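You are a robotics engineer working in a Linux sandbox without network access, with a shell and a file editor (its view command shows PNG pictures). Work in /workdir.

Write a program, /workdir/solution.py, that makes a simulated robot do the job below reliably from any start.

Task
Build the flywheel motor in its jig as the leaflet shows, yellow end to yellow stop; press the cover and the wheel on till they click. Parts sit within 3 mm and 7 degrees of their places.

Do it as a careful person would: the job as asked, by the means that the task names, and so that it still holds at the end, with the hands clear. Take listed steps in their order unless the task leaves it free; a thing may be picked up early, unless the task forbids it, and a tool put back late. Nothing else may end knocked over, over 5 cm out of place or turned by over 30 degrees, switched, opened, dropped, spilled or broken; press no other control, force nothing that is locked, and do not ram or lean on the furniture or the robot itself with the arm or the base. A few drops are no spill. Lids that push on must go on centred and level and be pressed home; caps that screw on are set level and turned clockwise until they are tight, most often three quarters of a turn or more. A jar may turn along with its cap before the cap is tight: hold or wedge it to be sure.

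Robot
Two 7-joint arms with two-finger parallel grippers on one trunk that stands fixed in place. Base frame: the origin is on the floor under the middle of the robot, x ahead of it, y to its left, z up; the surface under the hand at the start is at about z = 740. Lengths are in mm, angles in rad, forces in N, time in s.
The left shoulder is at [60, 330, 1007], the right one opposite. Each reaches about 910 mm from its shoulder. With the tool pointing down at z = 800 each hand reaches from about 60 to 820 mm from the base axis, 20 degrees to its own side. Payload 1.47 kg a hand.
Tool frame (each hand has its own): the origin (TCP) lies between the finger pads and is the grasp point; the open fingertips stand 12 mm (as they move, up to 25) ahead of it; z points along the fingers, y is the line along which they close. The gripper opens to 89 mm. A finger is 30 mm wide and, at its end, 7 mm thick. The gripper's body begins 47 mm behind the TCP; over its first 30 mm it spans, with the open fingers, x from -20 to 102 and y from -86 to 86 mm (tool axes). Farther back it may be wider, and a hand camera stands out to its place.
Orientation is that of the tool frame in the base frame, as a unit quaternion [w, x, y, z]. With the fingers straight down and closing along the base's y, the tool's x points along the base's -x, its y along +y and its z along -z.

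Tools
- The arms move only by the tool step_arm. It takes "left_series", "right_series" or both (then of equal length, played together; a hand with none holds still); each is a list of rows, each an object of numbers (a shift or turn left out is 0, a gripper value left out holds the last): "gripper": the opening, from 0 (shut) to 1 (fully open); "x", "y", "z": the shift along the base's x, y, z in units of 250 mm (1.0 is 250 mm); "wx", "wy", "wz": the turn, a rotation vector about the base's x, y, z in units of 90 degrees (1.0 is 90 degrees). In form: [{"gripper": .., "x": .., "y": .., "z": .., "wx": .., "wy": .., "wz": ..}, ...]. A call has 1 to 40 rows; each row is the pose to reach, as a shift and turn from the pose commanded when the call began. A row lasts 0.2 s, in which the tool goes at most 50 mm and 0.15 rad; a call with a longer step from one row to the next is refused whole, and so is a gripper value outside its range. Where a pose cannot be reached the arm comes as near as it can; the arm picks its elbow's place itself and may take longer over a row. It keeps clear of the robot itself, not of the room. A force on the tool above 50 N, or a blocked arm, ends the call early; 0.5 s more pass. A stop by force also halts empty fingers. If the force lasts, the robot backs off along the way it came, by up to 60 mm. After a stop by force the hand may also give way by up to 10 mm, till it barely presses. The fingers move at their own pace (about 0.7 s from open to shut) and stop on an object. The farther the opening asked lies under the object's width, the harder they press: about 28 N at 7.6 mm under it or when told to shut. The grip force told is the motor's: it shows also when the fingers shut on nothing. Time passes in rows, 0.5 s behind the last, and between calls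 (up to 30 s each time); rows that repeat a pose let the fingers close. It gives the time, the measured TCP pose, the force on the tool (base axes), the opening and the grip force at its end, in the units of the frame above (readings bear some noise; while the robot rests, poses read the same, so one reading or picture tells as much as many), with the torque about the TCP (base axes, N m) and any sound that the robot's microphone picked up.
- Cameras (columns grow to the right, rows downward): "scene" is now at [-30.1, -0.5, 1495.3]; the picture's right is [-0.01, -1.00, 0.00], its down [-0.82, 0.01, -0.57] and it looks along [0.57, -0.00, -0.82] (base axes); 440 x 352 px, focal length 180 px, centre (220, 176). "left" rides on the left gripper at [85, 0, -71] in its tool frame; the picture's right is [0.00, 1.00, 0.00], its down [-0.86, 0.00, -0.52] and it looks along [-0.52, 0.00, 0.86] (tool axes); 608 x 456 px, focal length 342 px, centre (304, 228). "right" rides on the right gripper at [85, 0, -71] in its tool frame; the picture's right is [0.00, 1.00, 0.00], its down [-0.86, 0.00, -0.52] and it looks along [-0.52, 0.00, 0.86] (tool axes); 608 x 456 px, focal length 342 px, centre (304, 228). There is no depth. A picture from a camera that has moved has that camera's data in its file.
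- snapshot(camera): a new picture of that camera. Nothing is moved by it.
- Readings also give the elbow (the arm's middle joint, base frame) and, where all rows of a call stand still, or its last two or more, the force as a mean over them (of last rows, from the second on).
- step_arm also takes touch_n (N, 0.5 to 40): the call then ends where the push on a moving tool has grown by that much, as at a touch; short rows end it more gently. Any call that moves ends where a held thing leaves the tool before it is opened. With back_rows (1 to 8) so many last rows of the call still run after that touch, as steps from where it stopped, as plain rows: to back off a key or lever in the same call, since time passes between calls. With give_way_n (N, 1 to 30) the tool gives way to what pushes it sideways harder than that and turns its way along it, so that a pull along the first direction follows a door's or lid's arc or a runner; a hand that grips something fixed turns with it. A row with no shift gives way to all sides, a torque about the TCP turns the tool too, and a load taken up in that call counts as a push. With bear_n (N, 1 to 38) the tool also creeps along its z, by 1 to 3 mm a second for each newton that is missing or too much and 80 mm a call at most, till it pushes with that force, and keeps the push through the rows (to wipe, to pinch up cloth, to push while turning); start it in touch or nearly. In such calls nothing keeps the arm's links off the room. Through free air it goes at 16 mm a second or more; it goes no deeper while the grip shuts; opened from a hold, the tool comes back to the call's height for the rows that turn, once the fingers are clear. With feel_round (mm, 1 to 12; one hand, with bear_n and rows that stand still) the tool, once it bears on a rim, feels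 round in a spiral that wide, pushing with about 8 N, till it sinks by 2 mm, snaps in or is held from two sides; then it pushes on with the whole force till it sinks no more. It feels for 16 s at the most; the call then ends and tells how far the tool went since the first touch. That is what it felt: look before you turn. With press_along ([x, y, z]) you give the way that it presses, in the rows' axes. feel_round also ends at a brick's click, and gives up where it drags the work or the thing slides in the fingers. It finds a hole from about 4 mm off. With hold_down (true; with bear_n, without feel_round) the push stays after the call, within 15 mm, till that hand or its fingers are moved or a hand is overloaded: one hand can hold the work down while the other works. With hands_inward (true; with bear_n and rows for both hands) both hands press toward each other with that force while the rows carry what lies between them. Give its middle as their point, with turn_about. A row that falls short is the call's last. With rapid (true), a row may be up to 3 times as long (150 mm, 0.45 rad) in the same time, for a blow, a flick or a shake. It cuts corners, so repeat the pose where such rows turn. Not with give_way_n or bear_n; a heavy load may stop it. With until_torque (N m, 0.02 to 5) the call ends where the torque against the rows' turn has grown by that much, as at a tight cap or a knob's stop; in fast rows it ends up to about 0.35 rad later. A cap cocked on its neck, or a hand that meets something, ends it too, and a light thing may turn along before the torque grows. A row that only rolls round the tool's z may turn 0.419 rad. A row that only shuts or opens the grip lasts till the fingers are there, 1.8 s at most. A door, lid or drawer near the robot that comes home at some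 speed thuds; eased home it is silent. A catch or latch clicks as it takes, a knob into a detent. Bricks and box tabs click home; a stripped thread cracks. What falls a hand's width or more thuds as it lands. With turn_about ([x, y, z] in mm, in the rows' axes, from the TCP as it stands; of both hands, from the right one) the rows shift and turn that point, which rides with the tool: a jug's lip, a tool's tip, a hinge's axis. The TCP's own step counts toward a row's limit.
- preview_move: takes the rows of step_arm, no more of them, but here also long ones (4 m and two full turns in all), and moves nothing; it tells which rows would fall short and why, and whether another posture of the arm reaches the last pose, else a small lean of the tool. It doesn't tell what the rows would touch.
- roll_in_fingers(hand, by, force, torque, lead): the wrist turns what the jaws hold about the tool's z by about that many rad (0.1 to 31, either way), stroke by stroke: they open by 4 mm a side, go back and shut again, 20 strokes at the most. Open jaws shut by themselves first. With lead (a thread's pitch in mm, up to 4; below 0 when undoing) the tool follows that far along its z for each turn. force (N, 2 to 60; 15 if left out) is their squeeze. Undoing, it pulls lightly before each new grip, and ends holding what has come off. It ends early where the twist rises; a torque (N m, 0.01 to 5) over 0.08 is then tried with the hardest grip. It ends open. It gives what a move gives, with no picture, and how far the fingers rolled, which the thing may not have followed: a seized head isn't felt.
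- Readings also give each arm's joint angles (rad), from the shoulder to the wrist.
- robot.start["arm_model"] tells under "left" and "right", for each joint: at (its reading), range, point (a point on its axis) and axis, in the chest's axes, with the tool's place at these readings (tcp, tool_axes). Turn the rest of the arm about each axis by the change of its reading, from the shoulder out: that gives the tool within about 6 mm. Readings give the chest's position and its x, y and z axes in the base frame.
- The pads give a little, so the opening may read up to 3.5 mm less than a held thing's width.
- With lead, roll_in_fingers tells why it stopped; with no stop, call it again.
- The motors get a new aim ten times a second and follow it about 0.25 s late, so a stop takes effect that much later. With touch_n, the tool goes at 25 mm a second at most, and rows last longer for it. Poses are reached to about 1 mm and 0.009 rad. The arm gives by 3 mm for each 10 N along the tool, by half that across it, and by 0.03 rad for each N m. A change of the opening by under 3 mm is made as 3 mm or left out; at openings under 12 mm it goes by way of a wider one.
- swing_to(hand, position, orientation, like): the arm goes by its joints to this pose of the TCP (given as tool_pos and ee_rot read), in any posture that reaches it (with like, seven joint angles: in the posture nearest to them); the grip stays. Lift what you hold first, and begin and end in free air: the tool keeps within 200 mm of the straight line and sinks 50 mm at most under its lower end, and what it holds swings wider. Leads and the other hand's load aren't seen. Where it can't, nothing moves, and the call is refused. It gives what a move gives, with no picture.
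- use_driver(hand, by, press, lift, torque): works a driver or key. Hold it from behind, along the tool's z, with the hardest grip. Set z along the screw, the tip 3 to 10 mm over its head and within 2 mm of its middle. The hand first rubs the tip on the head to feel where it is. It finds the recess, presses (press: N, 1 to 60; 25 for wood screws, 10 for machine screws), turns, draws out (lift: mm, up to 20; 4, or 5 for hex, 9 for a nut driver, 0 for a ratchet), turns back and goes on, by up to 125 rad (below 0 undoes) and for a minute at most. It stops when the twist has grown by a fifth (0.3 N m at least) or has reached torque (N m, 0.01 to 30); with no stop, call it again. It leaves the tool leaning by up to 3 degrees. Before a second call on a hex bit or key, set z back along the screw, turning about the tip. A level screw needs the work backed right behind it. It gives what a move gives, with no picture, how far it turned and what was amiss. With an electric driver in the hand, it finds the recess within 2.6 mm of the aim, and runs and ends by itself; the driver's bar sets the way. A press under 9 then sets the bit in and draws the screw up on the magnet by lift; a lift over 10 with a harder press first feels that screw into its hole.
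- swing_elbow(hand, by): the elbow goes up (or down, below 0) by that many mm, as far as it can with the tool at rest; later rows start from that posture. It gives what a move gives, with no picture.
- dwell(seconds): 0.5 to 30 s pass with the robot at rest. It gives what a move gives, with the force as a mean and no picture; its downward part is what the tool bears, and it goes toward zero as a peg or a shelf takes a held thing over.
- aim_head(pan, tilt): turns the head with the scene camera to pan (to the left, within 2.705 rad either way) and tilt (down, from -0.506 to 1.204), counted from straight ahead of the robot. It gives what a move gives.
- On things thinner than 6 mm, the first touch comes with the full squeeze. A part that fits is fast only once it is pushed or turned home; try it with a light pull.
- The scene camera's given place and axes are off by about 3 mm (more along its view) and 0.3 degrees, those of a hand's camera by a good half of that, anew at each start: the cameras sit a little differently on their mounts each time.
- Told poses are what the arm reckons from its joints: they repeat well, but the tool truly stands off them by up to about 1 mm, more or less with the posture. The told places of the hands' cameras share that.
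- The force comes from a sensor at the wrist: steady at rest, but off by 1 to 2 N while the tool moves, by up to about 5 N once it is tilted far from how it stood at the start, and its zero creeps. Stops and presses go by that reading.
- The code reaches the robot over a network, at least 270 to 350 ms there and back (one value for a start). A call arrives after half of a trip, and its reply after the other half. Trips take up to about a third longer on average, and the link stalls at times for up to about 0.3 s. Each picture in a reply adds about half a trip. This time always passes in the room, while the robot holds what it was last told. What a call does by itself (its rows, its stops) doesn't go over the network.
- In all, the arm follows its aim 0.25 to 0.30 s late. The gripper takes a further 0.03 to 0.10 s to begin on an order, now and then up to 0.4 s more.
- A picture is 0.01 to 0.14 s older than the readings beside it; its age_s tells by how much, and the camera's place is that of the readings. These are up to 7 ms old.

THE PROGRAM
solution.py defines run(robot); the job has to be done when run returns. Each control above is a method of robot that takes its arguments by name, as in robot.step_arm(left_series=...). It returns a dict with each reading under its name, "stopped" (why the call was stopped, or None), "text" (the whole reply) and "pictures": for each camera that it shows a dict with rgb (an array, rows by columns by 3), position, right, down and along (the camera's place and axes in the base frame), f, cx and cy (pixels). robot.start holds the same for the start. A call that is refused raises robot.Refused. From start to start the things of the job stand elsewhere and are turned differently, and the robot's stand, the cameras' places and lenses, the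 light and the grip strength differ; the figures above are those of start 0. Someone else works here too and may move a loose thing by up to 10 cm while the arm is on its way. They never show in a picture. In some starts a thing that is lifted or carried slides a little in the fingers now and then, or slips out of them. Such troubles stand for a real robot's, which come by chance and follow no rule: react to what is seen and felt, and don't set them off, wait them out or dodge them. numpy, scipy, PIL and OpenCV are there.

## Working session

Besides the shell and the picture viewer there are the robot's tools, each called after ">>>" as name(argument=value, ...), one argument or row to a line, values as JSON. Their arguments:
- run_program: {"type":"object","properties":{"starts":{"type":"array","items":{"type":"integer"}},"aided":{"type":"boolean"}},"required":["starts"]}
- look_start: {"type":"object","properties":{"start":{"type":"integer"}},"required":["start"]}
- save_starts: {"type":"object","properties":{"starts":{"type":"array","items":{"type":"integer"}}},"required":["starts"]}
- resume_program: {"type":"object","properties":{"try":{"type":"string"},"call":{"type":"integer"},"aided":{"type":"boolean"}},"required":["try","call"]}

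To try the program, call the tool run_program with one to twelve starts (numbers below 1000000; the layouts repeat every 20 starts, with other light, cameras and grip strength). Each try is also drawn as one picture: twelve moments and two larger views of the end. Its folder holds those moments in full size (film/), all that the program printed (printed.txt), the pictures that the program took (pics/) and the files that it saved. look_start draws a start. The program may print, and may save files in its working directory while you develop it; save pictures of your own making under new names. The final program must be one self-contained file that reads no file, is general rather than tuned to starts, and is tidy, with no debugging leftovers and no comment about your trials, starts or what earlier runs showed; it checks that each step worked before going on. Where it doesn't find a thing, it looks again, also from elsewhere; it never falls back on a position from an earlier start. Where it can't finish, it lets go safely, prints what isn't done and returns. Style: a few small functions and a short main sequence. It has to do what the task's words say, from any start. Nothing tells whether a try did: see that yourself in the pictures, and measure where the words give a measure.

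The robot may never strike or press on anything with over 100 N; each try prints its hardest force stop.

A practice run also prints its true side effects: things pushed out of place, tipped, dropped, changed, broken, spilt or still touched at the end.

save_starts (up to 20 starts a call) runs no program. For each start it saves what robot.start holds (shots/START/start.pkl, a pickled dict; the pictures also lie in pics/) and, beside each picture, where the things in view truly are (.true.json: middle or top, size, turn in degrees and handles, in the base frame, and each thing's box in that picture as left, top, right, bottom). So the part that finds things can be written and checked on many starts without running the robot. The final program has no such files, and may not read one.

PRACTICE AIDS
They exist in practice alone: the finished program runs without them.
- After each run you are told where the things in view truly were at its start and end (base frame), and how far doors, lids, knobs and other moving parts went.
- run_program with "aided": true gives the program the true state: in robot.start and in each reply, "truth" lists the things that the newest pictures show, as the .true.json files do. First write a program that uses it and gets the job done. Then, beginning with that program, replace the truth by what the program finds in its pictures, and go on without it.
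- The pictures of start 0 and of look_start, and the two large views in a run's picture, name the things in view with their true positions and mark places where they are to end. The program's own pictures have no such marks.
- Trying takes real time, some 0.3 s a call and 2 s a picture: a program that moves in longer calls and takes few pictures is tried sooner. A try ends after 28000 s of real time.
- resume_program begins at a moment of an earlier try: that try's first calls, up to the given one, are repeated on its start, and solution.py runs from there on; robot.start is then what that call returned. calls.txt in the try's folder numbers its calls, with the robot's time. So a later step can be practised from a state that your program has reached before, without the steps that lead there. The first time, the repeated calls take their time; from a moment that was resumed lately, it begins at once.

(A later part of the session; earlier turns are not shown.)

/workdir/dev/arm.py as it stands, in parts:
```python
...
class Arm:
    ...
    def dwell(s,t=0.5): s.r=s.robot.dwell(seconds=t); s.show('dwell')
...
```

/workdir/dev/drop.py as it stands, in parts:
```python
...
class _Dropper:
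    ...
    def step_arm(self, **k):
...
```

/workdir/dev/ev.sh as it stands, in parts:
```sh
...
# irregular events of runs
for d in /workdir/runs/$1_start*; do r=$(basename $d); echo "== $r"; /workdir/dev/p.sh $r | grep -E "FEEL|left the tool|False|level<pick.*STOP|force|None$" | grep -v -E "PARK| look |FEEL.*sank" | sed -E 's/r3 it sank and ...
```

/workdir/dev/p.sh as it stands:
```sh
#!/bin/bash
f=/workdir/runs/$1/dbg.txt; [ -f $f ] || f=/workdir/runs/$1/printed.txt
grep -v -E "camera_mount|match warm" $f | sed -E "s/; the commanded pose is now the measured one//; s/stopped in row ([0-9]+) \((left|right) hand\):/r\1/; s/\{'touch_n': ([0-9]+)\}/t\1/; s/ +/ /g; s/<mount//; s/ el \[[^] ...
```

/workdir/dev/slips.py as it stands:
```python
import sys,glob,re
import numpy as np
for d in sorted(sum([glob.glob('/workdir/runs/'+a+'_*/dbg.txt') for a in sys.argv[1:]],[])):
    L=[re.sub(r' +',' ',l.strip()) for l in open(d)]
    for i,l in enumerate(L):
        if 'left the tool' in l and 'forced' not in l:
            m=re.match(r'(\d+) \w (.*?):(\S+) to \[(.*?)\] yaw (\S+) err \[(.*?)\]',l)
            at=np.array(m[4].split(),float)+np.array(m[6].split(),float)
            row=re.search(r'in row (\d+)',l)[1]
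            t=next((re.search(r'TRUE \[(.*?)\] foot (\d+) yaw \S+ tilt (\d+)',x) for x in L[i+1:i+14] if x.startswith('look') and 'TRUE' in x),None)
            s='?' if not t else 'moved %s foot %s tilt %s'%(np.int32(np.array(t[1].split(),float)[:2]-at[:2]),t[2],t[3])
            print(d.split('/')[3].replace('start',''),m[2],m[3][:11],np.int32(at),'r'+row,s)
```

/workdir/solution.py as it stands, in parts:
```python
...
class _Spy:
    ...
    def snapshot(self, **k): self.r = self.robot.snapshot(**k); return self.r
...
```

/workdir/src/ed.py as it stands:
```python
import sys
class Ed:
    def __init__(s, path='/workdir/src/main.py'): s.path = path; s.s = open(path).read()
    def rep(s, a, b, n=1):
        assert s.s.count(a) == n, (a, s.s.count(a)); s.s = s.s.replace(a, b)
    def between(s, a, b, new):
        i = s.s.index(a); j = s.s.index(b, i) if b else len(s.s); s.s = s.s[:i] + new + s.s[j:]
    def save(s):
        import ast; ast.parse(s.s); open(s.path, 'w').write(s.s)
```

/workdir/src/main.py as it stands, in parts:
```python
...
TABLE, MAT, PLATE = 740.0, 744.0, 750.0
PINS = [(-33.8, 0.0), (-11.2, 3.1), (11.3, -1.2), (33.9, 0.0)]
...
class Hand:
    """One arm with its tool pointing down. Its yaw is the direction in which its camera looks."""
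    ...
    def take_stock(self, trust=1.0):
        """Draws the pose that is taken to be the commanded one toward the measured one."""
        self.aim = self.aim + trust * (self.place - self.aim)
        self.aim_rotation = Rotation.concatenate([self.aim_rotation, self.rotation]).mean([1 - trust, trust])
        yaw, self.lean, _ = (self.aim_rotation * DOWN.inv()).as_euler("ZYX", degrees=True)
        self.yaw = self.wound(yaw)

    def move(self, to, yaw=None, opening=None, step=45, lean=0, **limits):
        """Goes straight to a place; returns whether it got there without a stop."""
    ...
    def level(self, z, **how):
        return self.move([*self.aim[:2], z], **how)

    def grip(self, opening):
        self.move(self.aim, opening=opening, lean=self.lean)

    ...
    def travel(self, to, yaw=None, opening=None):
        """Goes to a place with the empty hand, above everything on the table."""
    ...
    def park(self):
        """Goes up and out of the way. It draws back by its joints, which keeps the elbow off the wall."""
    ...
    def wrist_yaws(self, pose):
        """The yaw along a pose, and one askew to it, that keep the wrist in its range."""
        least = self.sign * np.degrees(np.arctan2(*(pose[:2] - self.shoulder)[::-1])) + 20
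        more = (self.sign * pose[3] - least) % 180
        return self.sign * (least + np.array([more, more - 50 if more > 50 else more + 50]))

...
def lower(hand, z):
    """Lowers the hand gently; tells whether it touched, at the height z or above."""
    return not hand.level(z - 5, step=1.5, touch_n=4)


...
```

>>> run_program(
  starts=[510,511,512,513,514,515,516,517,518,519,500,508],
  aided=true,
)

```text
start 510: the program ran to its end; ended at 652 s after 313 calls; force stops 0; side effects: none; picture: runs/045_start510/film.png
truly, at the start (base frame, mm): motor case middle [563.0, 329.0, 755.0], turned 109.0 degrees; flywheel middle [607.0, -217.0, 751.0], turned -105.0 degrees; double gear middle [593.0, -275.0, 750.0], turned -65.0 degrees; double gear middle [541.0, -201.0, 750.0], turned -25.0 degrees; drive gear middle [574.0, -332.0, 757.0], turned 15.0 degrees; collar middle [525.0, -254.0, 750.0], turned -105.0 degrees; motor cover middle [429.0, 1.0, 756.0], turned 64.0 degrees; road wheel middle [511.0, -311.0, 751.0], turned -105.0 degrees; gear tray middle [559.0, -266.0, 748.0], turned -105.0 degrees; header card middle [673.0, -690.0, 801.0], turned -90.0 degrees
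truly, at the end (base frame, mm): motor case middle [550.0, 10.0, 765.0], turned -90.0 degrees; flywheel middle [551.0, 44.0, 761.0], turned -112.0 degrees; double gear middle [549.0, -1.0, 772.0], turned -66.0 degrees; drive gear middle [550.0, -24.0, 784.0], turned 15.0 degrees; motor cover middle [550.0, 10.0, 769.0], turned -90.0 degrees; road wheel middle [550.0, -24.0, 794.0], turned -105.0 degrees

start 511: the program ran to its end; ended at 566 s after 273 calls; force stops 0; side effects: none; picture: runs/045_start511/film.png
truly, at the start (base frame, mm): motor case middle [452.0, 329.0, 755.0], turned 6.0 degrees; flywheel middle [555.0, -182.0, 751.0], turned -112.0 degrees; double gear middle [534.0, -238.0, 750.0], turned -72.0 degrees; double gear middle [492.0, -157.0, 750.0], turned -32.0 degrees; drive gear middle [509.0, -292.0, 757.0], turned 8.0 degrees; collar middle [470.0, -208.0, 750.0], turned -112.0 degrees; motor cover middle [430.0, 165.0, 756.0], turned 156.0 degrees; road wheel middle [448.0, -263.0, 751.0], turned -112.0 degrees; gear tray middle [502.0, -224.0, 748.0], turned -112.0 degrees
truly, at the end (base frame, mm): motor case middle [550.0, 10.0, 765.0], turned -90.0 degrees; drive gear middle [550.0, -24.0, 784.0], turned 7.0 degrees; motor cover middle [550.0, 10.0, 769.0], turned -90.0 degrees; road wheel middle [550.0, -24.0, 794.0], turned -113.0 degrees

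start 512: the program ran to its end; ended at 510 s after 237 calls; force stops 0; side effects: none; picture: runs/045_start512/film.png
truly, at the start (base frame, mm): motor case middle [707.0, 221.0, 755.0], turned 67.0 degrees; flywheel middle [651.0, -160.0, 751.0], turned -79.0 degrees; double gear middle [664.0, -219.0, 750.0], turned -39.0 degrees; double gear middle [584.0, -175.0, 750.0], turned 1.0 degrees; drive gear middle [673.0, -278.0, 757.0], turned 41.0 degrees; collar middle [594.0, -230.0, 750.0], turned -79.0 degrees; motor cover middle [486.0, 181.0, 756.0], turned 173.0 degrees; road wheel middle [606.0, -287.0, 751.0], turned -79.0 degrees; gear tray middle [630.0, -226.0, 748.0], turned -79.0 degrees
truly, at the end (base frame, mm): motor case middle [600.0, 10.0, 765.0], turned -90.0 degrees; double gear middle [599.0, -2.0, 772.0], turned -39.0 degrees; double gear middle [604.0, 20.0, 767.0], turned 1.0 degrees; drive gear middle [600.0, -25.0, 784.0], turned 40.0 degrees; motor cover middle [600.0, 10.0, 769.0], turned -90.0 degrees; road wheel middle [600.0, -25.0, 794.0], turned -79.0 degrees

start 513: the program ran to its end; ended at 499 s after 237 calls; force stops 0; side effects: none; picture: runs/045_start513/film.png
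truly, at the start (base frame, mm): motor case middle [411.0, 84.0, 755.0], turned -129.0 degrees; flywheel middle [596.0, -161.0, 751.0], turned -106.0 degrees; double gear middle [582.0, -219.0, 750.0], turned -66.0 degrees; double gear middle [530.0, -144.0, 750.0], turned -26.0 degrees; drive gear middle [563.0, -276.0, 757.0], turned 14.0 degrees; collar middle [514.0, -197.0, 750.0], turned -106.0 degrees; motor cover middle [589.0, 315.0, 756.0], turned 57.0 degrees; road wheel middle [499.0, -254.0, 751.0], turned -106.0 degrees; gear tray middle [548.0, -210.0, 748.0], turned -106.0 degrees; blue cub middle [519.0, -600.0, 762.0], turned -90.0 degrees; leaflet middle [830.0, 99.0, 873.0], turned -89.0 degrees
truly, at the end (base frame, mm): motor case middle [551.0, 60.0, 765.0], turned -90.0 degrees; motor cover middle [551.0, 60.0, 769.0], turned -90.0 degrees; road wheel middle [551.0, 26.0, 794.0], turned -106.0 degrees

start 514: the program ran to its end; ended at 533 s after 248 calls; force stops 0; side effects: none; picture: runs/045_start514/film.png
truly, at the start (base frame, mm): motor case middle [673.0, 247.0, 755.0], turned 9.0 degrees; flywheel middle [675.0, -178.0, 751.0], turned -98.0 degrees; double gear middle [668.0, -237.0, 750.0], turned -58.0 degrees; double gear middle [607.0, -170.0, 750.0], turned -18.0 degrees; drive gear middle [657.0, -296.0, 757.0], turned 22.0 degrees; collar middle [598.0, -225.0, 750.0], turned -98.0 degrees; motor cover middle [479.0, 223.0, 756.0], turned -129.0 degrees; road wheel middle [591.0, -283.0, 751.0], turned -98.0 degrees; gear tray middle [634.0, -232.0, 748.0], turned -98.0 degrees
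truly, at the end (base frame, mm): motor case middle [600.0, 10.0, 765.0], turned -90.0 degrees; double gear middle [604.0, 21.0, 767.0], turned -60.0 degrees; double gear middle [599.0, -2.0, 772.0], turned -20.0 degrees; drive gear middle [600.0, -24.0, 784.0], turned 21.0 degrees; motor cover middle [600.0, 10.0, 769.0], turned -90.0 degrees; road wheel middle [600.0, -24.0, 794.0], turned -98.0 degrees

start 515: the program ran to its end; ended at 553 s after 256 calls; force stops 0; side effects: none; picture: runs/045_start515/film.png
truly, at the start (base frame, mm): motor case middle [527.0, 246.0, 755.0], turned -109.0 degrees; flywheel middle [541.0, -271.0, 751.0], turned -101.0 degrees; double gear middle [532.0, -330.0, 750.0], turned -61.0 degrees; double gear middle [474.0, -260.0, 750.0], turned -21.0 degrees; drive gear middle [518.0, -389.0, 757.0], turned 19.0 degrees; collar middle [463.0, -314.0, 750.0], turned -101.0 degrees; motor cover middle [499.0, 76.0, 756.0], turned 50.0 degrees; road wheel middle [453.0, -372.0, 751.0], turned -101.0 degrees; gear tray middle [497.0, -324.0, 748.0], turned -101.0 degrees
truly, at the end (base frame, mm): motor case middle [550.0, -90.0, 765.0], turned -90.0 degrees; flywheel middle [550.0, -56.0, 761.0], turned -111.0 degrees; double gear middle [554.0, -79.0, 767.0], turned -61.0 degrees; double gear middle [549.0, -101.0, 772.0], turned -21.0 degrees; collar middle [551.0, -56.0, 775.0], turned -101.0 degrees; motor cover middle [550.0, -90.0, 769.0], turned -90.0 degrees; road wheel middle [550.0, -124.0, 794.0], turned -101.0 degrees; gear tray middle [498.0, -324.0, 748.0], turned -101.0 degrees

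start 516: the program ran to its end; ended at 518 s after 241 calls; force stops 0; side effects: none; picture: runs/045_start516/film.png
truly, at the start (base frame, mm): motor case middle [608.0, 138.0, 755.0], turned 104.0 degrees; flywheel middle [569.0, -271.0, 751.0], turned -97.0 degrees; double gear middle [563.0, -331.0, 750.0], turned -57.0 degrees; double gear middle [501.0, -264.0, 750.0], turned -17.0 degrees; drive gear middle [553.0, -390.0, 757.0], turned 23.0 degrees; collar middle [493.0, -318.0, 750.0], turned -97.0 degrees; motor cover middle [457.0, 219.0, 756.0], turned 75.0 degrees; road wheel middle [487.0, -377.0, 751.0], turned -97.0 degrees; gear tray middle [529.0, -326.0, 748.0], turned -97.0 degrees; leaflet middle [840.0, -129.0, 873.0], turned -92.0 degrees
truly, at the end (base frame, mm): motor case middle [550.0, -40.0, 765.0], turned -90.0 degrees; flywheel middle [550.0, -6.0, 761.0], turned -98.0 degrees; double gear middle [549.0, -51.0, 772.0], turned -58.0 degrees; double gear middle [553.0, -29.0, 767.0], turned -19.0 degrees; drive gear middle [551.0, -74.0, 784.0], turned 23.0 degrees; motor cover middle [550.0, -40.0, 769.0], turned -90.0 degrees; road wheel middle [551.0, -74.0, 794.0], turned -98.0 degrees; gear tray middle [529.0, -326.0, 748.0], turned -97.0 degrees

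start 517: the program ran to its end; ended at 615 s after 276 calls; force stops 0; side effects: none; picture: runs/045_start517/film.png
truly, at the start (base frame, mm): motor case middle [665.0, 140.0, 755.0], turned -81.0 degrees; flywheel middle [596.0, -268.0, 751.0], turned -78.0 degrees; double gear middle [611.0, -326.0, 750.0], turned -38.0 degrees; double gear middle [530.0, -284.0, 750.0], turned 2.0 degrees; drive gear middle [621.0, -385.0, 757.0], turned 42.0 degrees; collar middle [541.0, -338.0, 750.0], turned -78.0 degrees; motor cover middle [437.0, 65.0, 756.0], turned 119.0 degrees; road wheel middle [555.0, -395.0, 751.0], turned -78.0 degrees; gear tray middle [577.0, -333.0, 748.0], turned -78.0 degrees
truly, at the end (base frame, mm): motor case middle [550.0, -40.0, 765.0], turned -90.0 degrees; flywheel middle [551.0, -6.0, 761.0], turned -77.0 degrees; double gear middle [553.0, -29.0, 767.0], turned -37.0 degrees; double gear middle [549.0, -52.0, 772.0], turned 2.0 degrees; motor cover middle [550.0, -40.0, 769.0], turned -90.0 degrees; road wheel middle [551.0, -74.0, 794.0], turned -78.0 degrees

start 518: the program ran to its end; ended at 1116 s after 508 calls; force stops 0; side effects: none; picture: runs/045_start518/film.png
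truly, at the start (base frame, mm): motor case middle [466.0, 101.0, 755.0], turned -44.0 degrees; flywheel middle [641.0, -203.0, 751.0], turned -90.0 degrees; double gear middle [644.0, -263.0, 750.0], turned -50.0 degrees; double gear middle [573.0, -206.0, 750.0], turned -10.0 degrees; drive gear middle [641.0, -323.0, 757.0], turned 30.0 degrees; collar middle [573.0, -261.0, 750.0], turned -90.0 degrees; motor cover middle [582.0, 254.0, 756.0], turned -54.0 degrees; road wheel middle [574.0, -320.0, 751.0], turned -90.0 degrees; gear tray middle [609.0, -264.0, 748.0], turned -90.0 degrees
truly, at the end (base frame, mm): motor case middle [600.0, 9.0, 765.0], turned -90.0 degrees; flywheel middle [600.0, 43.0, 761.0], turned -81.0 degrees; double gear middle [602.0, 20.0, 767.0], turned -80.0 degrees; double gear middle [598.0, -2.0, 772.0], turned -30.0 degrees; drive gear middle [600.0, -25.0, 784.0], turned -9.0 degrees; motor cover middle [583.0, 255.0, 756.0], turned -53.0 degrees; road wheel middle [574.0, -320.0, 751.0], turned -90.0 degrees
Stopped: the cover did not go on. Not mounted: cover, wheel

start 519: the program ran to its end; ended at 510 s after 237 calls; force stops 0; side effects: none; picture: runs/045_start519/film.png
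truly, at the start (base frame, mm): motor case middle [533.0, 174.0, 755.0], turned 13.0 degrees; flywheel middle [578.0, -222.0, 751.0], turned -106.0 degrees; double gear middle [564.0, -280.0, 750.0], turned -66.0 degrees; double gear middle [512.0, -206.0, 750.0], turned -26.0 degrees; drive gear middle [545.0, -337.0, 757.0], turned 14.0 degrees; collar middle [496.0, -258.0, 750.0], turned -106.0 degrees; motor cover middle [422.0, 53.0, 756.0], turned 70.0 degrees; road wheel middle [481.0, -315.0, 751.0], turned -106.0 degrees; gear tray middle [530.0, -271.0, 748.0], turned -106.0 degrees; leaflet middle [800.0, 53.0, 873.0], turned -87.0 degrees
truly, at the end (base frame, mm): motor case middle [550.0, -40.0, 765.0], turned -90.0 degrees; flywheel middle [551.0, -6.0, 761.0], turned -106.0 degrees; double gear middle [554.0, -29.0, 767.0], turned -66.0 degrees; double gear middle [549.0, -52.0, 772.0], turned -25.0 degrees; motor cover middle [550.0, -40.0, 769.0], turned -90.0 degrees; road wheel middle [550.0, -75.0, 794.0], turned -106.0 degrees

start 500: the program ran to its end; ended at 523 s after 247 calls; force stops 0; side effects: none; picture: runs/045_start500/film.png
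truly, at the start (base frame, mm): motor case middle [421.0, -2.0, 755.0], turned -55.0 degrees; flywheel middle [491.0, -183.0, 751.0], turned -59.0 degrees; double gear middle [525.0, -233.0, 750.0], turned -19.0 degrees; double gear middle [435.0, -220.0, 750.0], turned 21.0 degrees; drive gear middle [553.0, -286.0, 757.0], turned 61.0 degrees; collar middle [462.0, -268.0, 750.0], turned -59.0 degrees; motor cover middle [534.0, 201.0, 756.0], turned 123.0 degrees; road wheel middle [494.0, -317.0, 751.0], turned -59.0 degrees; gear tray middle [495.0, -251.0, 748.0], turned -59.0 degrees
truly, at the end (base frame, mm): motor case middle [551.0, 10.0, 765.0], turned -90.0 degrees; drive gear middle [550.0, -24.0, 784.0], turned 60.0 degrees; motor cover middle [551.0, 10.0, 769.0], turned -90.0 degrees; road wheel middle [550.0, -24.0, 794.0], turned -59.0 degrees; gear tray middle [494.0, -251.0, 748.0], turned -59.0 degrees

start 508: the program ran to its end; ended at 514 s after 238 calls; force stops 0; side effects: none; picture: runs/045_start508/film.png
truly, at the start (base frame, mm): motor case middle [567.0, 331.0, 755.0], turned 102.0 degrees; flywheel middle [572.0, -117.0, 751.0], turned -69.0 degrees; double gear middle [596.0, -172.0, 750.0], turned -29.0 degrees; double gear middle [510.0, -144.0, 750.0], turned 11.0 degrees; drive gear middle [615.0, -230.0, 757.0], turned 51.0 degrees; collar middle [529.0, -195.0, 750.0], turned -69.0 degrees; motor cover middle [464.0, 40.0, 756.0], turned 164.0 degrees; road wheel middle [551.0, -250.0, 751.0], turned -69.0 degrees; gear tray middle [563.0, -185.0, 748.0], turned -69.0 degrees
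truly, at the end (base frame, mm): motor case middle [600.0, 60.0, 765.0], turned -90.0 degrees; flywheel middle [600.0, 94.0, 761.0], turned -69.0 degrees; double gear middle [603.0, 71.0, 767.0], turned -29.0 degrees; double gear middle [599.0, 48.0, 772.0], turned 11.0 degrees; drive gear middle [600.0, 26.0, 784.0], turned 52.0 degrees; collar middle [600.0, 94.0, 775.0], turned -70.0 degrees; motor cover middle [600.0, 60.0, 769.0], turned -90.0 degrees; road wheel middle [600.0, 26.0, 794.0], turned -69.0 degrees
```

```bash
cd /workdir; python3 dev/slips.py 045; dev/p.sh 045_start518 | grep -n -E "left the tool|FEEL|insert |caught|lower<insert|TRUE.*tilt [1-9]" | sed -E 's/r3 it sank and bears again.*the com/sank/; s/.the (left|right) tool went since the first touch//; s/ F \[[^]]*\]//' | cut -c1-150 | head -42
```

```text
045_510 flywheel carry<inser [ 519 -134  811] r6 moved [ 33 -35] foot 743 tilt 26
045_517 cover carry<inser [448  63 805] r17 moved [-2  1] foot 740 tilt 0
045_518 first gear carry<inser [521  21 810] r8 moved [ -2 -16] foot 740 tilt 0
045_518 cover carry<inser [501   8 804] r8 moved [-2 32] foot 740 tilt 0
045_518 cover carry<inser [544   9 844] r6 moved [-123   10] foot 740 tilt 180
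35: 61 l case:level<carry<insert to [465.8 100.8 804.1] yaw 136.2 err [ 0.2 0.5 -0.1] op 54.0/28 
36: 64 l case:carry<insert to [497.8 101.5 804.1] yaw 89.9 err [-0.3 -0.1 0.1] op 54.0/28 
37: 66 l case:carry<insert to [497.7 10.6 804.1] yaw 89.9 err [-0.2 -0.1 -0.1] op 54.0/28 
38: 69 l case:carry<insert to [599.7 10.5 804.1] yaw 89.9 err [-0.2 0.2 0.2] op 54.0/28 
39: 75 l case:level<lower<insert to [599.7 10.5 769.1] yaw 89.9 err [ 0.6 -0.2 5.3] op 54.0/28 t4 STOP r24 touch 
40: insert case True
68: 119 r flywheel:level<carry<insert to [ 640.5 -201.5 812.6] yaw -90.0 err [ 0.3 -0.7 0.8] op 10.9/28 
69: 122 r flywheel:carry<insert to [518.6 -86.2 812.6] yaw -89.8 err [ 0.2 -0.5 0.3] op 10.9/27 
70: 124 r flywheel:carry<insert to [518.1 43.8 812.6] yaw -89.8 err [ 0.1 -0.3 0.4] op 10.9/28 
71: 126 r flywheel:level<carry<insert to [518.1 43.8 821.6] yaw -89.8 err [ 0. -0.8 1. ] op 10.9/28 
72: 129 r flywheel:carry<insert to [598.6 44.2 821.6] yaw -89.8 err [-0.2 -1.2 0.7] op 10.9/28 
73: 135 r flywheel:level<lower<insert to [598.6 44.2 781.2] yaw -89.8 err [ 0.3 -0.3 6.9] op 10.9/28 t4 STOP r26 touch 
74: insert flywheel True
98: look 19 first gear:pick TRUE [ 644 -263 751] foot 744 yaw -50 tilt 1
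102: 177 r first gear:carry<insert<moun to [521. 22.1 810.8] yaw -90.0 err [ 0.2 -0.4 -0.1] op 0.0/23 STOP r8 the held thing left the tool 
103: insert first gear False
154: insert first gear True
186: insert second gear True
217: insert drive gear True
243: 400 r collar:level<carry<insert to [ 572.3 -259.2 809.2] yaw -90.0 err [ 0. 0.6 -0.1] op 12.9/28 
244: 402 r collar:carry<insert to [517.4 -84.6 809.2] yaw -89.9 err [-0.2 0.3 0. ] op 12.9/28 
245: 405 r collar:carry<insert to [517.3 45.4 809.2] yaw -89.9 err [-0. 0.6 -0.3] op 12.9/28 
246: 407 r collar:level<carry<insert to [517.3 45.4 831.2] yaw -89.9 err [0.3 0.4 0.3] op 12.9/28 
247: 410 r collar:carry<insert to [598.3 45.4 831.2] yaw -89.9 err [-0.2 0.2 -0.4] op 12.9/28 
248: 416 r collar:level<lower<insert to [598.3 45.4 793. ] yaw -89.9 err [ 0.5 -0.1 6.5] op 12.9/28 t4 STOP r25 touch 
249: insert collar True
275: 458 l cover:level<carry<insert to [581.2 254. 805.1] yaw 125.8 err [ 0.1 0.4 -0.1] op 47.3/28 
276: 460 l cover:carry<insert to [501.3 139.3 805.1] yaw 90.0 err [-0. 0.5 -0.5] op 47.3/28 
277: 462 l cover:carry<insert to [501.4 9.3 805.1] yaw 90.1 err [-0.2 -0.5 -0.3] op 19.6/3 STOP r8 the held thing left the tool 
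278: insert cover False
321: 536 l cover:level<carry<insert to [581.2 254. 804.8] yaw 125.8 err [ 0.6 0.3 -0.1] op 47.3/28 
322: 539 l cover:carry<insert to [501.3 139.5 804.8] yaw 90.0 err [ 0.4 -0.6 -0.2] op 47.3/28 
323: 541 l cover:carry<insert to [501.4 9.5 804.8] yaw 90.0 err [-0.3 -0.3 -0.4] op 47.3/28 
324: 543 l cover:level<carry<insert to [501.4 9.5 844.8] yaw 90.0 err [ 0. 0.2 -0.6] op 47.3/27 
325: 545 l cover:carry<insert to [599.9 9.5 844.8] yaw 89.7 err [-55.1 0.4 -0.5] op 2.5/3 STOP r6 the held thing left the tool 
326: insert cover False
329: look 61 cover:inspect<locate TRUE [421 20 756] foot 740 yaw -100 tilt 180
331: look 62 cover:inspect<locate TRUE [421 20 756] foot 740 yaw -100 tilt 180
334: look 63 cover:search<locate TRUE [421 20 756] foot 740 yaw -100 tilt 180
336: look 64 cover:search<locate TRUE [421 20 756] foot 740 yaw -100 tilt 180
338: look 65 cover:search<locate TRUE [421 20 756] foot 740 yaw -100 tilt 180
340: look 66 cover:search<locate TRUE [421 20 756] foot 740 yaw -100 tilt 180
```

```bash
cd /workdir; cp src/main.py src/main_v6.py; cd src; python3 - <<'E'
from ed import Ed
e=Ed()
e.between('# kind: what it looks like','HEIGHTS =','''# kind: what it looks like; rest: the level it lies on; grip: the fingertips' height on it;
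# width: where it is gripped; seat: its place in the case; entry: how far along the jig from there
# it comes in (0: from the side); low and high: the levels at which it clears what lies on the table
# and what stands in the jig.
Part = namedtuple("Part", "name kind side rest grip width seat entry low high snaps")
PARTS = [
    Part("case", "case", "left", TABLE, 1.5, 54, (0, 0, 0), 0, 780, 780, False),
    Part("flywheel", "flywheel", "right", MAT, 6.5, 11, (*PINS[0], 3.6), 0, 780, 789, False),
    Part("first gear", "gear", "right", MAT, 5.5, 11, (*PINS[1], 10.9), 0, 780, 789, False),
    Part("second gear", "gear", "right", MAT, 5.5, 11, (*PINS[2], 16.2), 0, 780, 789, False),
    Part("drive gear", "drive gear", "right", MAT, 11, 8, (*PINS[3], 20.8), 90, 780, 794, False),
    Part("collar", "collar", "right", MAT, 4, 12, (*PINS[0], 18.8), 0, 780, 802, False),
    Part("cover", "cover", "left", TABLE, 12, 47, (0, 0, 4.3), -120, 770, 810, True),
    Part("wheel", "wheel", "right", MAT, 2, 46, (*PINS[3], 38.2), 90, 768, 808, True),
]
''')
e.between('''    at_end = part.seat''','''    legs = [(x, y, part.low''','''    if not part.entry:
        stops = [(np.clip(x, -130, 130), beside), (0, beside)]
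    else:
        stops = [(part.entry, beside)] * int(x / part.entry < 1) + [(part.entry, 0)]
''')
e.save()
E
cd ..; cat > dev/coverdrop.py <<'E'

def run(robot):
    st = dict(robot.start); st['pictures'] = robot.snapshot(camera='left')['pictures']
    class R:
        start = st
        def __getattr__(s, k): return getattr(robot, k)
    hand = Hand(R(), 'left'); part = PARTS[-2]
    def state():
        hand.level(900); hand.move([*hand.aim[:2], 1000])
        for cam in ('left', 'scene', 'park'):
            if cam == 'park': hand.park(); cam = 'scene'
            T = [t for t in robot.snapshot(camera=cam)['truth'] if t['name'] == 'motor cover']
            if T: return T[0]
    for (ux, uy), d, z in TESTS:
        u = np.array([ux, uy]); hand.level(860)
        hand.move([*(SEAT + u * (d + 8)), 860], 90); hand.level(z + 35, step=10)
        if not hand.gripping: print('slipped'); hand.grip(60)
        else:
            way = -u * 8 / 250
            robot.step_arm(left_series=[dict(x=way[0] * k, y=way[1] * k, gripper=(0 if k < 2 else 0.8)) for k in (0.5, 1, 2, 3)] + [dict(x=way[0] * 3, y=way[1] * 3)] * 8)
            hand.reply = robot.dwell(seconds=1); hand.take_stock()
        t = state()
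        if t is None: print((ux, uy), d, z, 'LOST'); break
        c = np.array(t['centre'])
        print(ux, uy, d, z, 'moved', np.int32(c[:2] - (SEAT + u * d)), 'z', int(c[2]), 'tilt', t['tilt'], 'yaw', t['yaw'])
        if t['tilt'] > 60: break
        yaw = hand.wrist_yaws(np.r_[c, t['yaw']])[0]
        hand.travel([*c[:2], 850], yaw, 66); hand.level(c[2] + 19, step=3, touch_n=5); hand.grip(0)
        if not hand.gripping: print('no grip'); break
        hand.level(860); hand.move([500, 220, 860], 90); hand.level(810); lower(hand, 760); hand.grip(66); hand.level(775); hand.grip(0)
    hand.park()
E
dev/p.sh 045_start512 | grep -E "cover:(grip<pick|level<carry)" | cut -c1-90; awk '$2>385 && $2<475' runs/045_start512/calls.txt | tr '\n' ';' | sed 's/ s step_arm//g'
cat > dev/mkcd.sh <<'E'
cd /workdir; (cat src/main.py; echo "SEAT=np.array([600,10.]); TESTS=$1"; cat dev/coverdrop.py) > solution.py
E
```

```text
 381 l cover:grip<pick to [486.6 181.1 775.4] yaw 173.5 err [ 0.2 -0.1 -0.5] F [-0.1, 0.1,
 383 l cover:level<carry<insert to [486.6 181.1 804.7] yaw 173.5 err [ 0.3 -0.1 -0.2] F [-
 392 l cover:level<carry<insert to [501.8 9. 844.7] yaw 270.1 err [ 0.4 -0.1 0.1] F [-0.1,
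190 387.0;191 389.5;192 391.6;193 395.6;194 404.0;195 405.7;196 408.4;197 410.2;198 414.4;199 418.5;200 423.9;201 426.1;202 427.6;203 435.0;204 436.7 s swing_to;205 440.4;206 440.7 s snapshot;207 443.3;208 443.6 s snapshot;209 445.6;210 446.0 s snapshot;211 447.6;212 450.3;213 452.1 s swing_to;214 455.1;215 456.8;216 457.1 s snapshot;217 459.9;218 460.2 s snapshot;219 462.0;220 466.4;221 468.3;222 468.6 s snapshot;223 470.7;224 473.3;
```

```bash
cd /workdir; bash dev/mkcd.sh "[((0,1),d,z) for z in (810,870) for d in (115,100,85,70,55,40,25,12)]+[((-1,0),d,z) for z in (810,870) for d in (70,60,50,40,30,20)]"
```

```text
(no output)
```

>>> resume_program(
  try="045_start512",
  call=189,
  aided=true,
)

```text
start 512: the program ran to its end; ended at 832 s after 210 calls; force stops 0; side effects: none; picture: runs/046_start512/film.png
truly, at the start (base frame, mm): motor case middle [707.0, 221.0, 755.0], turned 67.0 degrees; flywheel middle [651.0, -160.0, 751.0], turned -79.0 degrees; double gear middle [664.0, -219.0, 750.0], turned -39.0 degrees; double gear middle [584.0, -175.0, 750.0], turned 1.0 degrees; drive gear middle [673.0, -278.0, 757.0], turned 41.0 degrees; collar middle [594.0, -230.0, 750.0], turned -79.0 degrees; motor cover middle [486.0, 181.0, 756.0], turned 173.0 degrees; road wheel middle [606.0, -287.0, 751.0], turned -79.0 degrees; gear tray middle [630.0, -226.0, 748.0], turned -79.0 degrees
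truly, at the end (base frame, mm): motor case middle [600.0, 9.0, 765.0], turned -90.0 degrees; flywheel middle [600.0, 43.0, 761.0], turned -78.0 degrees; double gear middle [598.0, -2.0, 772.0], turned -38.0 degrees; double gear middle [603.0, 20.0, 767.0], turned 2.0 degrees; drive gear middle [599.0, -25.0, 784.0], turned 40.0 degrees; collar middle [599.0, 43.0, 775.0], turned -72.0 degrees; motor cover middle [692.0, 86.0, 756.0], turned 77.0 degrees; road wheel middle [606.0, -287.0, 751.0], turned -79.0 degrees
0 1 115 810 moved [-2 -1] z 766 tilt 10 yaw 91.0
0 1 100 810 moved [-1  5] z 766 tilt 11 yaw 91.0
0 1 85 810 moved [ 0 -7] z 771 tilt 16 yaw 91.0
0 1 70 810 moved [ 2 11] z 770 tilt 15 yaw 89.0
0 1 55 810 moved [ 4 16] z 772 tilt 18 yaw 94.0
0 1 40 810 moved [-3 25] z 774 tilt 18 yaw 83.0
0 1 25 810 moved [0 8] z 780 tilt 10 yaw 96.0
0 1 12 810 moved [0 1] z 782 tilt 9 yaw 91.0
0 1 115 870 moved [1 3] z 764 tilt 9 yaw 90.0
0 1 100 870 moved [ 1 -2] z 767 tilt 12 yaw 88.0
0 1 85 870 moved [-2 -4] z 770 tilt 14 yaw 99.0
0 1 70 870 moved [92  6] z 756 tilt 180 yaw 77.0
```

```bash
cd /workdir; bash dev/mkcd.sh "[((-1,0),d,z) for z in (810,) for d in (72,64,20,12,56,48,40,30)]"
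```

```text
(no output)
```

>>> resume_program(
  try="045_start512",
  call=189,
  aided=true,
)

```text
start 512: the program ran to its end; ended at 406 s after 12 calls; force stops 0; side effects: none; picture: runs/047_start512/film.png
truly, at the start (base frame, mm): motor case middle [707.0, 221.0, 755.0], turned 67.0 degrees; flywheel middle [651.0, -160.0, 751.0], turned -79.0 degrees; double gear middle [664.0, -219.0, 750.0], turned -39.0 degrees; double gear middle [584.0, -175.0, 750.0], turned 1.0 degrees; drive gear middle [673.0, -278.0, 757.0], turned 41.0 degrees; collar middle [594.0, -230.0, 750.0], turned -79.0 degrees; motor cover middle [486.0, 181.0, 756.0], turned 173.0 degrees; road wheel middle [606.0, -287.0, 751.0], turned -79.0 degrees; gear tray middle [630.0, -226.0, 748.0], turned -79.0 degrees
truly, at the end (base frame, mm): motor case middle [600.0, 10.0, 765.0], turned -90.0 degrees; flywheel middle [600.0, 44.0, 761.0], turned -78.0 degrees; double gear middle [598.0, -1.0, 772.0], turned -39.0 degrees; double gear middle [603.0, 21.0, 767.0], turned 1.0 degrees; drive gear middle [599.0, -24.0, 784.0], turned 40.0 degrees; collar middle [600.0, 44.0, 775.0], turned -78.0 degrees; motor cover middle [401.0, -7.0, 756.0], turned 84.0 degrees; road wheel middle [606.0, -287.0, 751.0], turned -79.0 degrees
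-1 0 72 810 moved [-127  -17] z 756 tilt 180 yaw 84.0
```

```bash
cd /workdir; dev/p.sh 045_start512 | grep -E "case:(grip<pick|level<carry)|pick case" | cut -c1-90; awk '$2>55 && $2<70' runs/045_start512/calls.txt | tr '\n' ';' | sed 's/ s step_arm//g'
sed -e "s/'motor cover'/'motor case'/; s/z + 35/z + 24/; s/c\[2\] + 19/c[2] + 9/; s/hand.level(775)/hand.level(764)/; s/, 66)/, 72)/; s/grip(66)/grip(72)/; s/\[500, 220, 860\]/[620, 280, 860]/; s/hand.level(810); lower(hand, 760)/hand.level(795); lower(hand, 755)/" dev/coverdrop.py > dev/casedrop.py
(cat src/main.py; echo "SEAT=np.array([600,10.]); TESTS=[((-1,0),d,780) for d in (78,72,66,60,54,48,42,34,26,18,10,75,69,63,57)]"; cat dev/casedrop.py) > solution.py
```

```text
 50 l case:grip<pick to [706.5 220.6 763.8] yaw 67.2 err [0.4 0.2 0.7] F [-0.3, 0.0, 0.1] 
 pick case [ -0.28 0. -24.2 0. ]
 52 l case:level<carry<insert to [706.5 220.6 804.2] yaw 67.2 err [-0. -0. 0.6] F [-0.3, 0
31 59.3;32 61.8;33 65.7;
```

>>> resume_program(
  try="045_start512",
  call=28,
  aided=true,
)

```text
start 512: the program ran to its end; ended at 696 s after 273 calls; force stops 1, the hardest at 50 N; side effects: none; picture: runs/048_start512/film.png
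truly, at the start (base frame, mm): motor case middle [707.0, 221.0, 755.0], turned 67.0 degrees; flywheel middle [651.0, -160.0, 751.0], turned -79.0 degrees; double gear middle [664.0, -219.0, 750.0], turned -39.0 degrees; double gear middle [584.0, -175.0, 750.0], turned 1.0 degrees; drive gear middle [673.0, -278.0, 757.0], turned 41.0 degrees; collar middle [594.0, -230.0, 750.0], turned -79.0 degrees; motor cover middle [486.0, 181.0, 756.0], turned 173.0 degrees; road wheel middle [606.0, -287.0, 751.0], turned -79.0 degrees; gear tray middle [630.0, -226.0, 748.0], turned -79.0 degrees
truly, at the end (base frame, mm): motor case middle [618.0, 280.0, 755.0], turned 100.0 degrees; flywheel middle [651.0, -160.0, 751.0], turned -79.0 degrees; double gear middle [664.0, -219.0, 750.0], turned -39.0 degrees; double gear middle [584.0, -175.0, 750.0], turned 1.0 degrees; drive gear middle [673.0, -278.0, 757.0], turned 41.0 degrees; collar middle [594.0, -230.0, 750.0], turned -79.0 degrees; motor cover middle [486.0, 181.0, 756.0], turned 173.0 degrees; road wheel middle [606.0, -287.0, 751.0], turned -79.0 degrees
slipped
-1 0 78 780 moved [185 211] z 755 tilt 0 yaw 67.0
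-1 0 72 780 moved [-2 -2] z 761 tilt 11 yaw 92.0
-1 0 66 780 moved [-5  1] z 761 tilt 13 yaw 90.0
-1 0 60 780 moved [-8  4] z 762 tilt 14 yaw 90.0
-1 0 54 780 moved [-1 -3] z 766 tilt 14 yaw 103.0
-1 0 48 780 moved [-5  0] z 765 tilt 19 yaw 96.0
-1 0 42 780 moved [-20  -7] z 763 tilt 18 yaw 90.0
-1 0 34 780 moved [-34  -3] z 762 tilt 14 yaw 90.0
-1 0 26 780 moved [ 1 -1] z 771 tilt 0 yaw 102.0
-1 0 18 780 moved [9 0] z 769 tilt 7 yaw 90.0
-1 0 10 780 moved [ 2 -5] z 771 tilt 0 yaw 86.0
-1 0 75 780 moved [2 1] z 761 tilt 12 yaw 90.0
-1 0 69 780 moved [-4 -2] z 763 tilt 18 yaw 101.0
-1 0 63 780 moved [-1  0] z 764 tilt 14 yaw 100.0
-1 0 57 780 moved [-1  1] z 765 tilt 14 yaw 99.0
```

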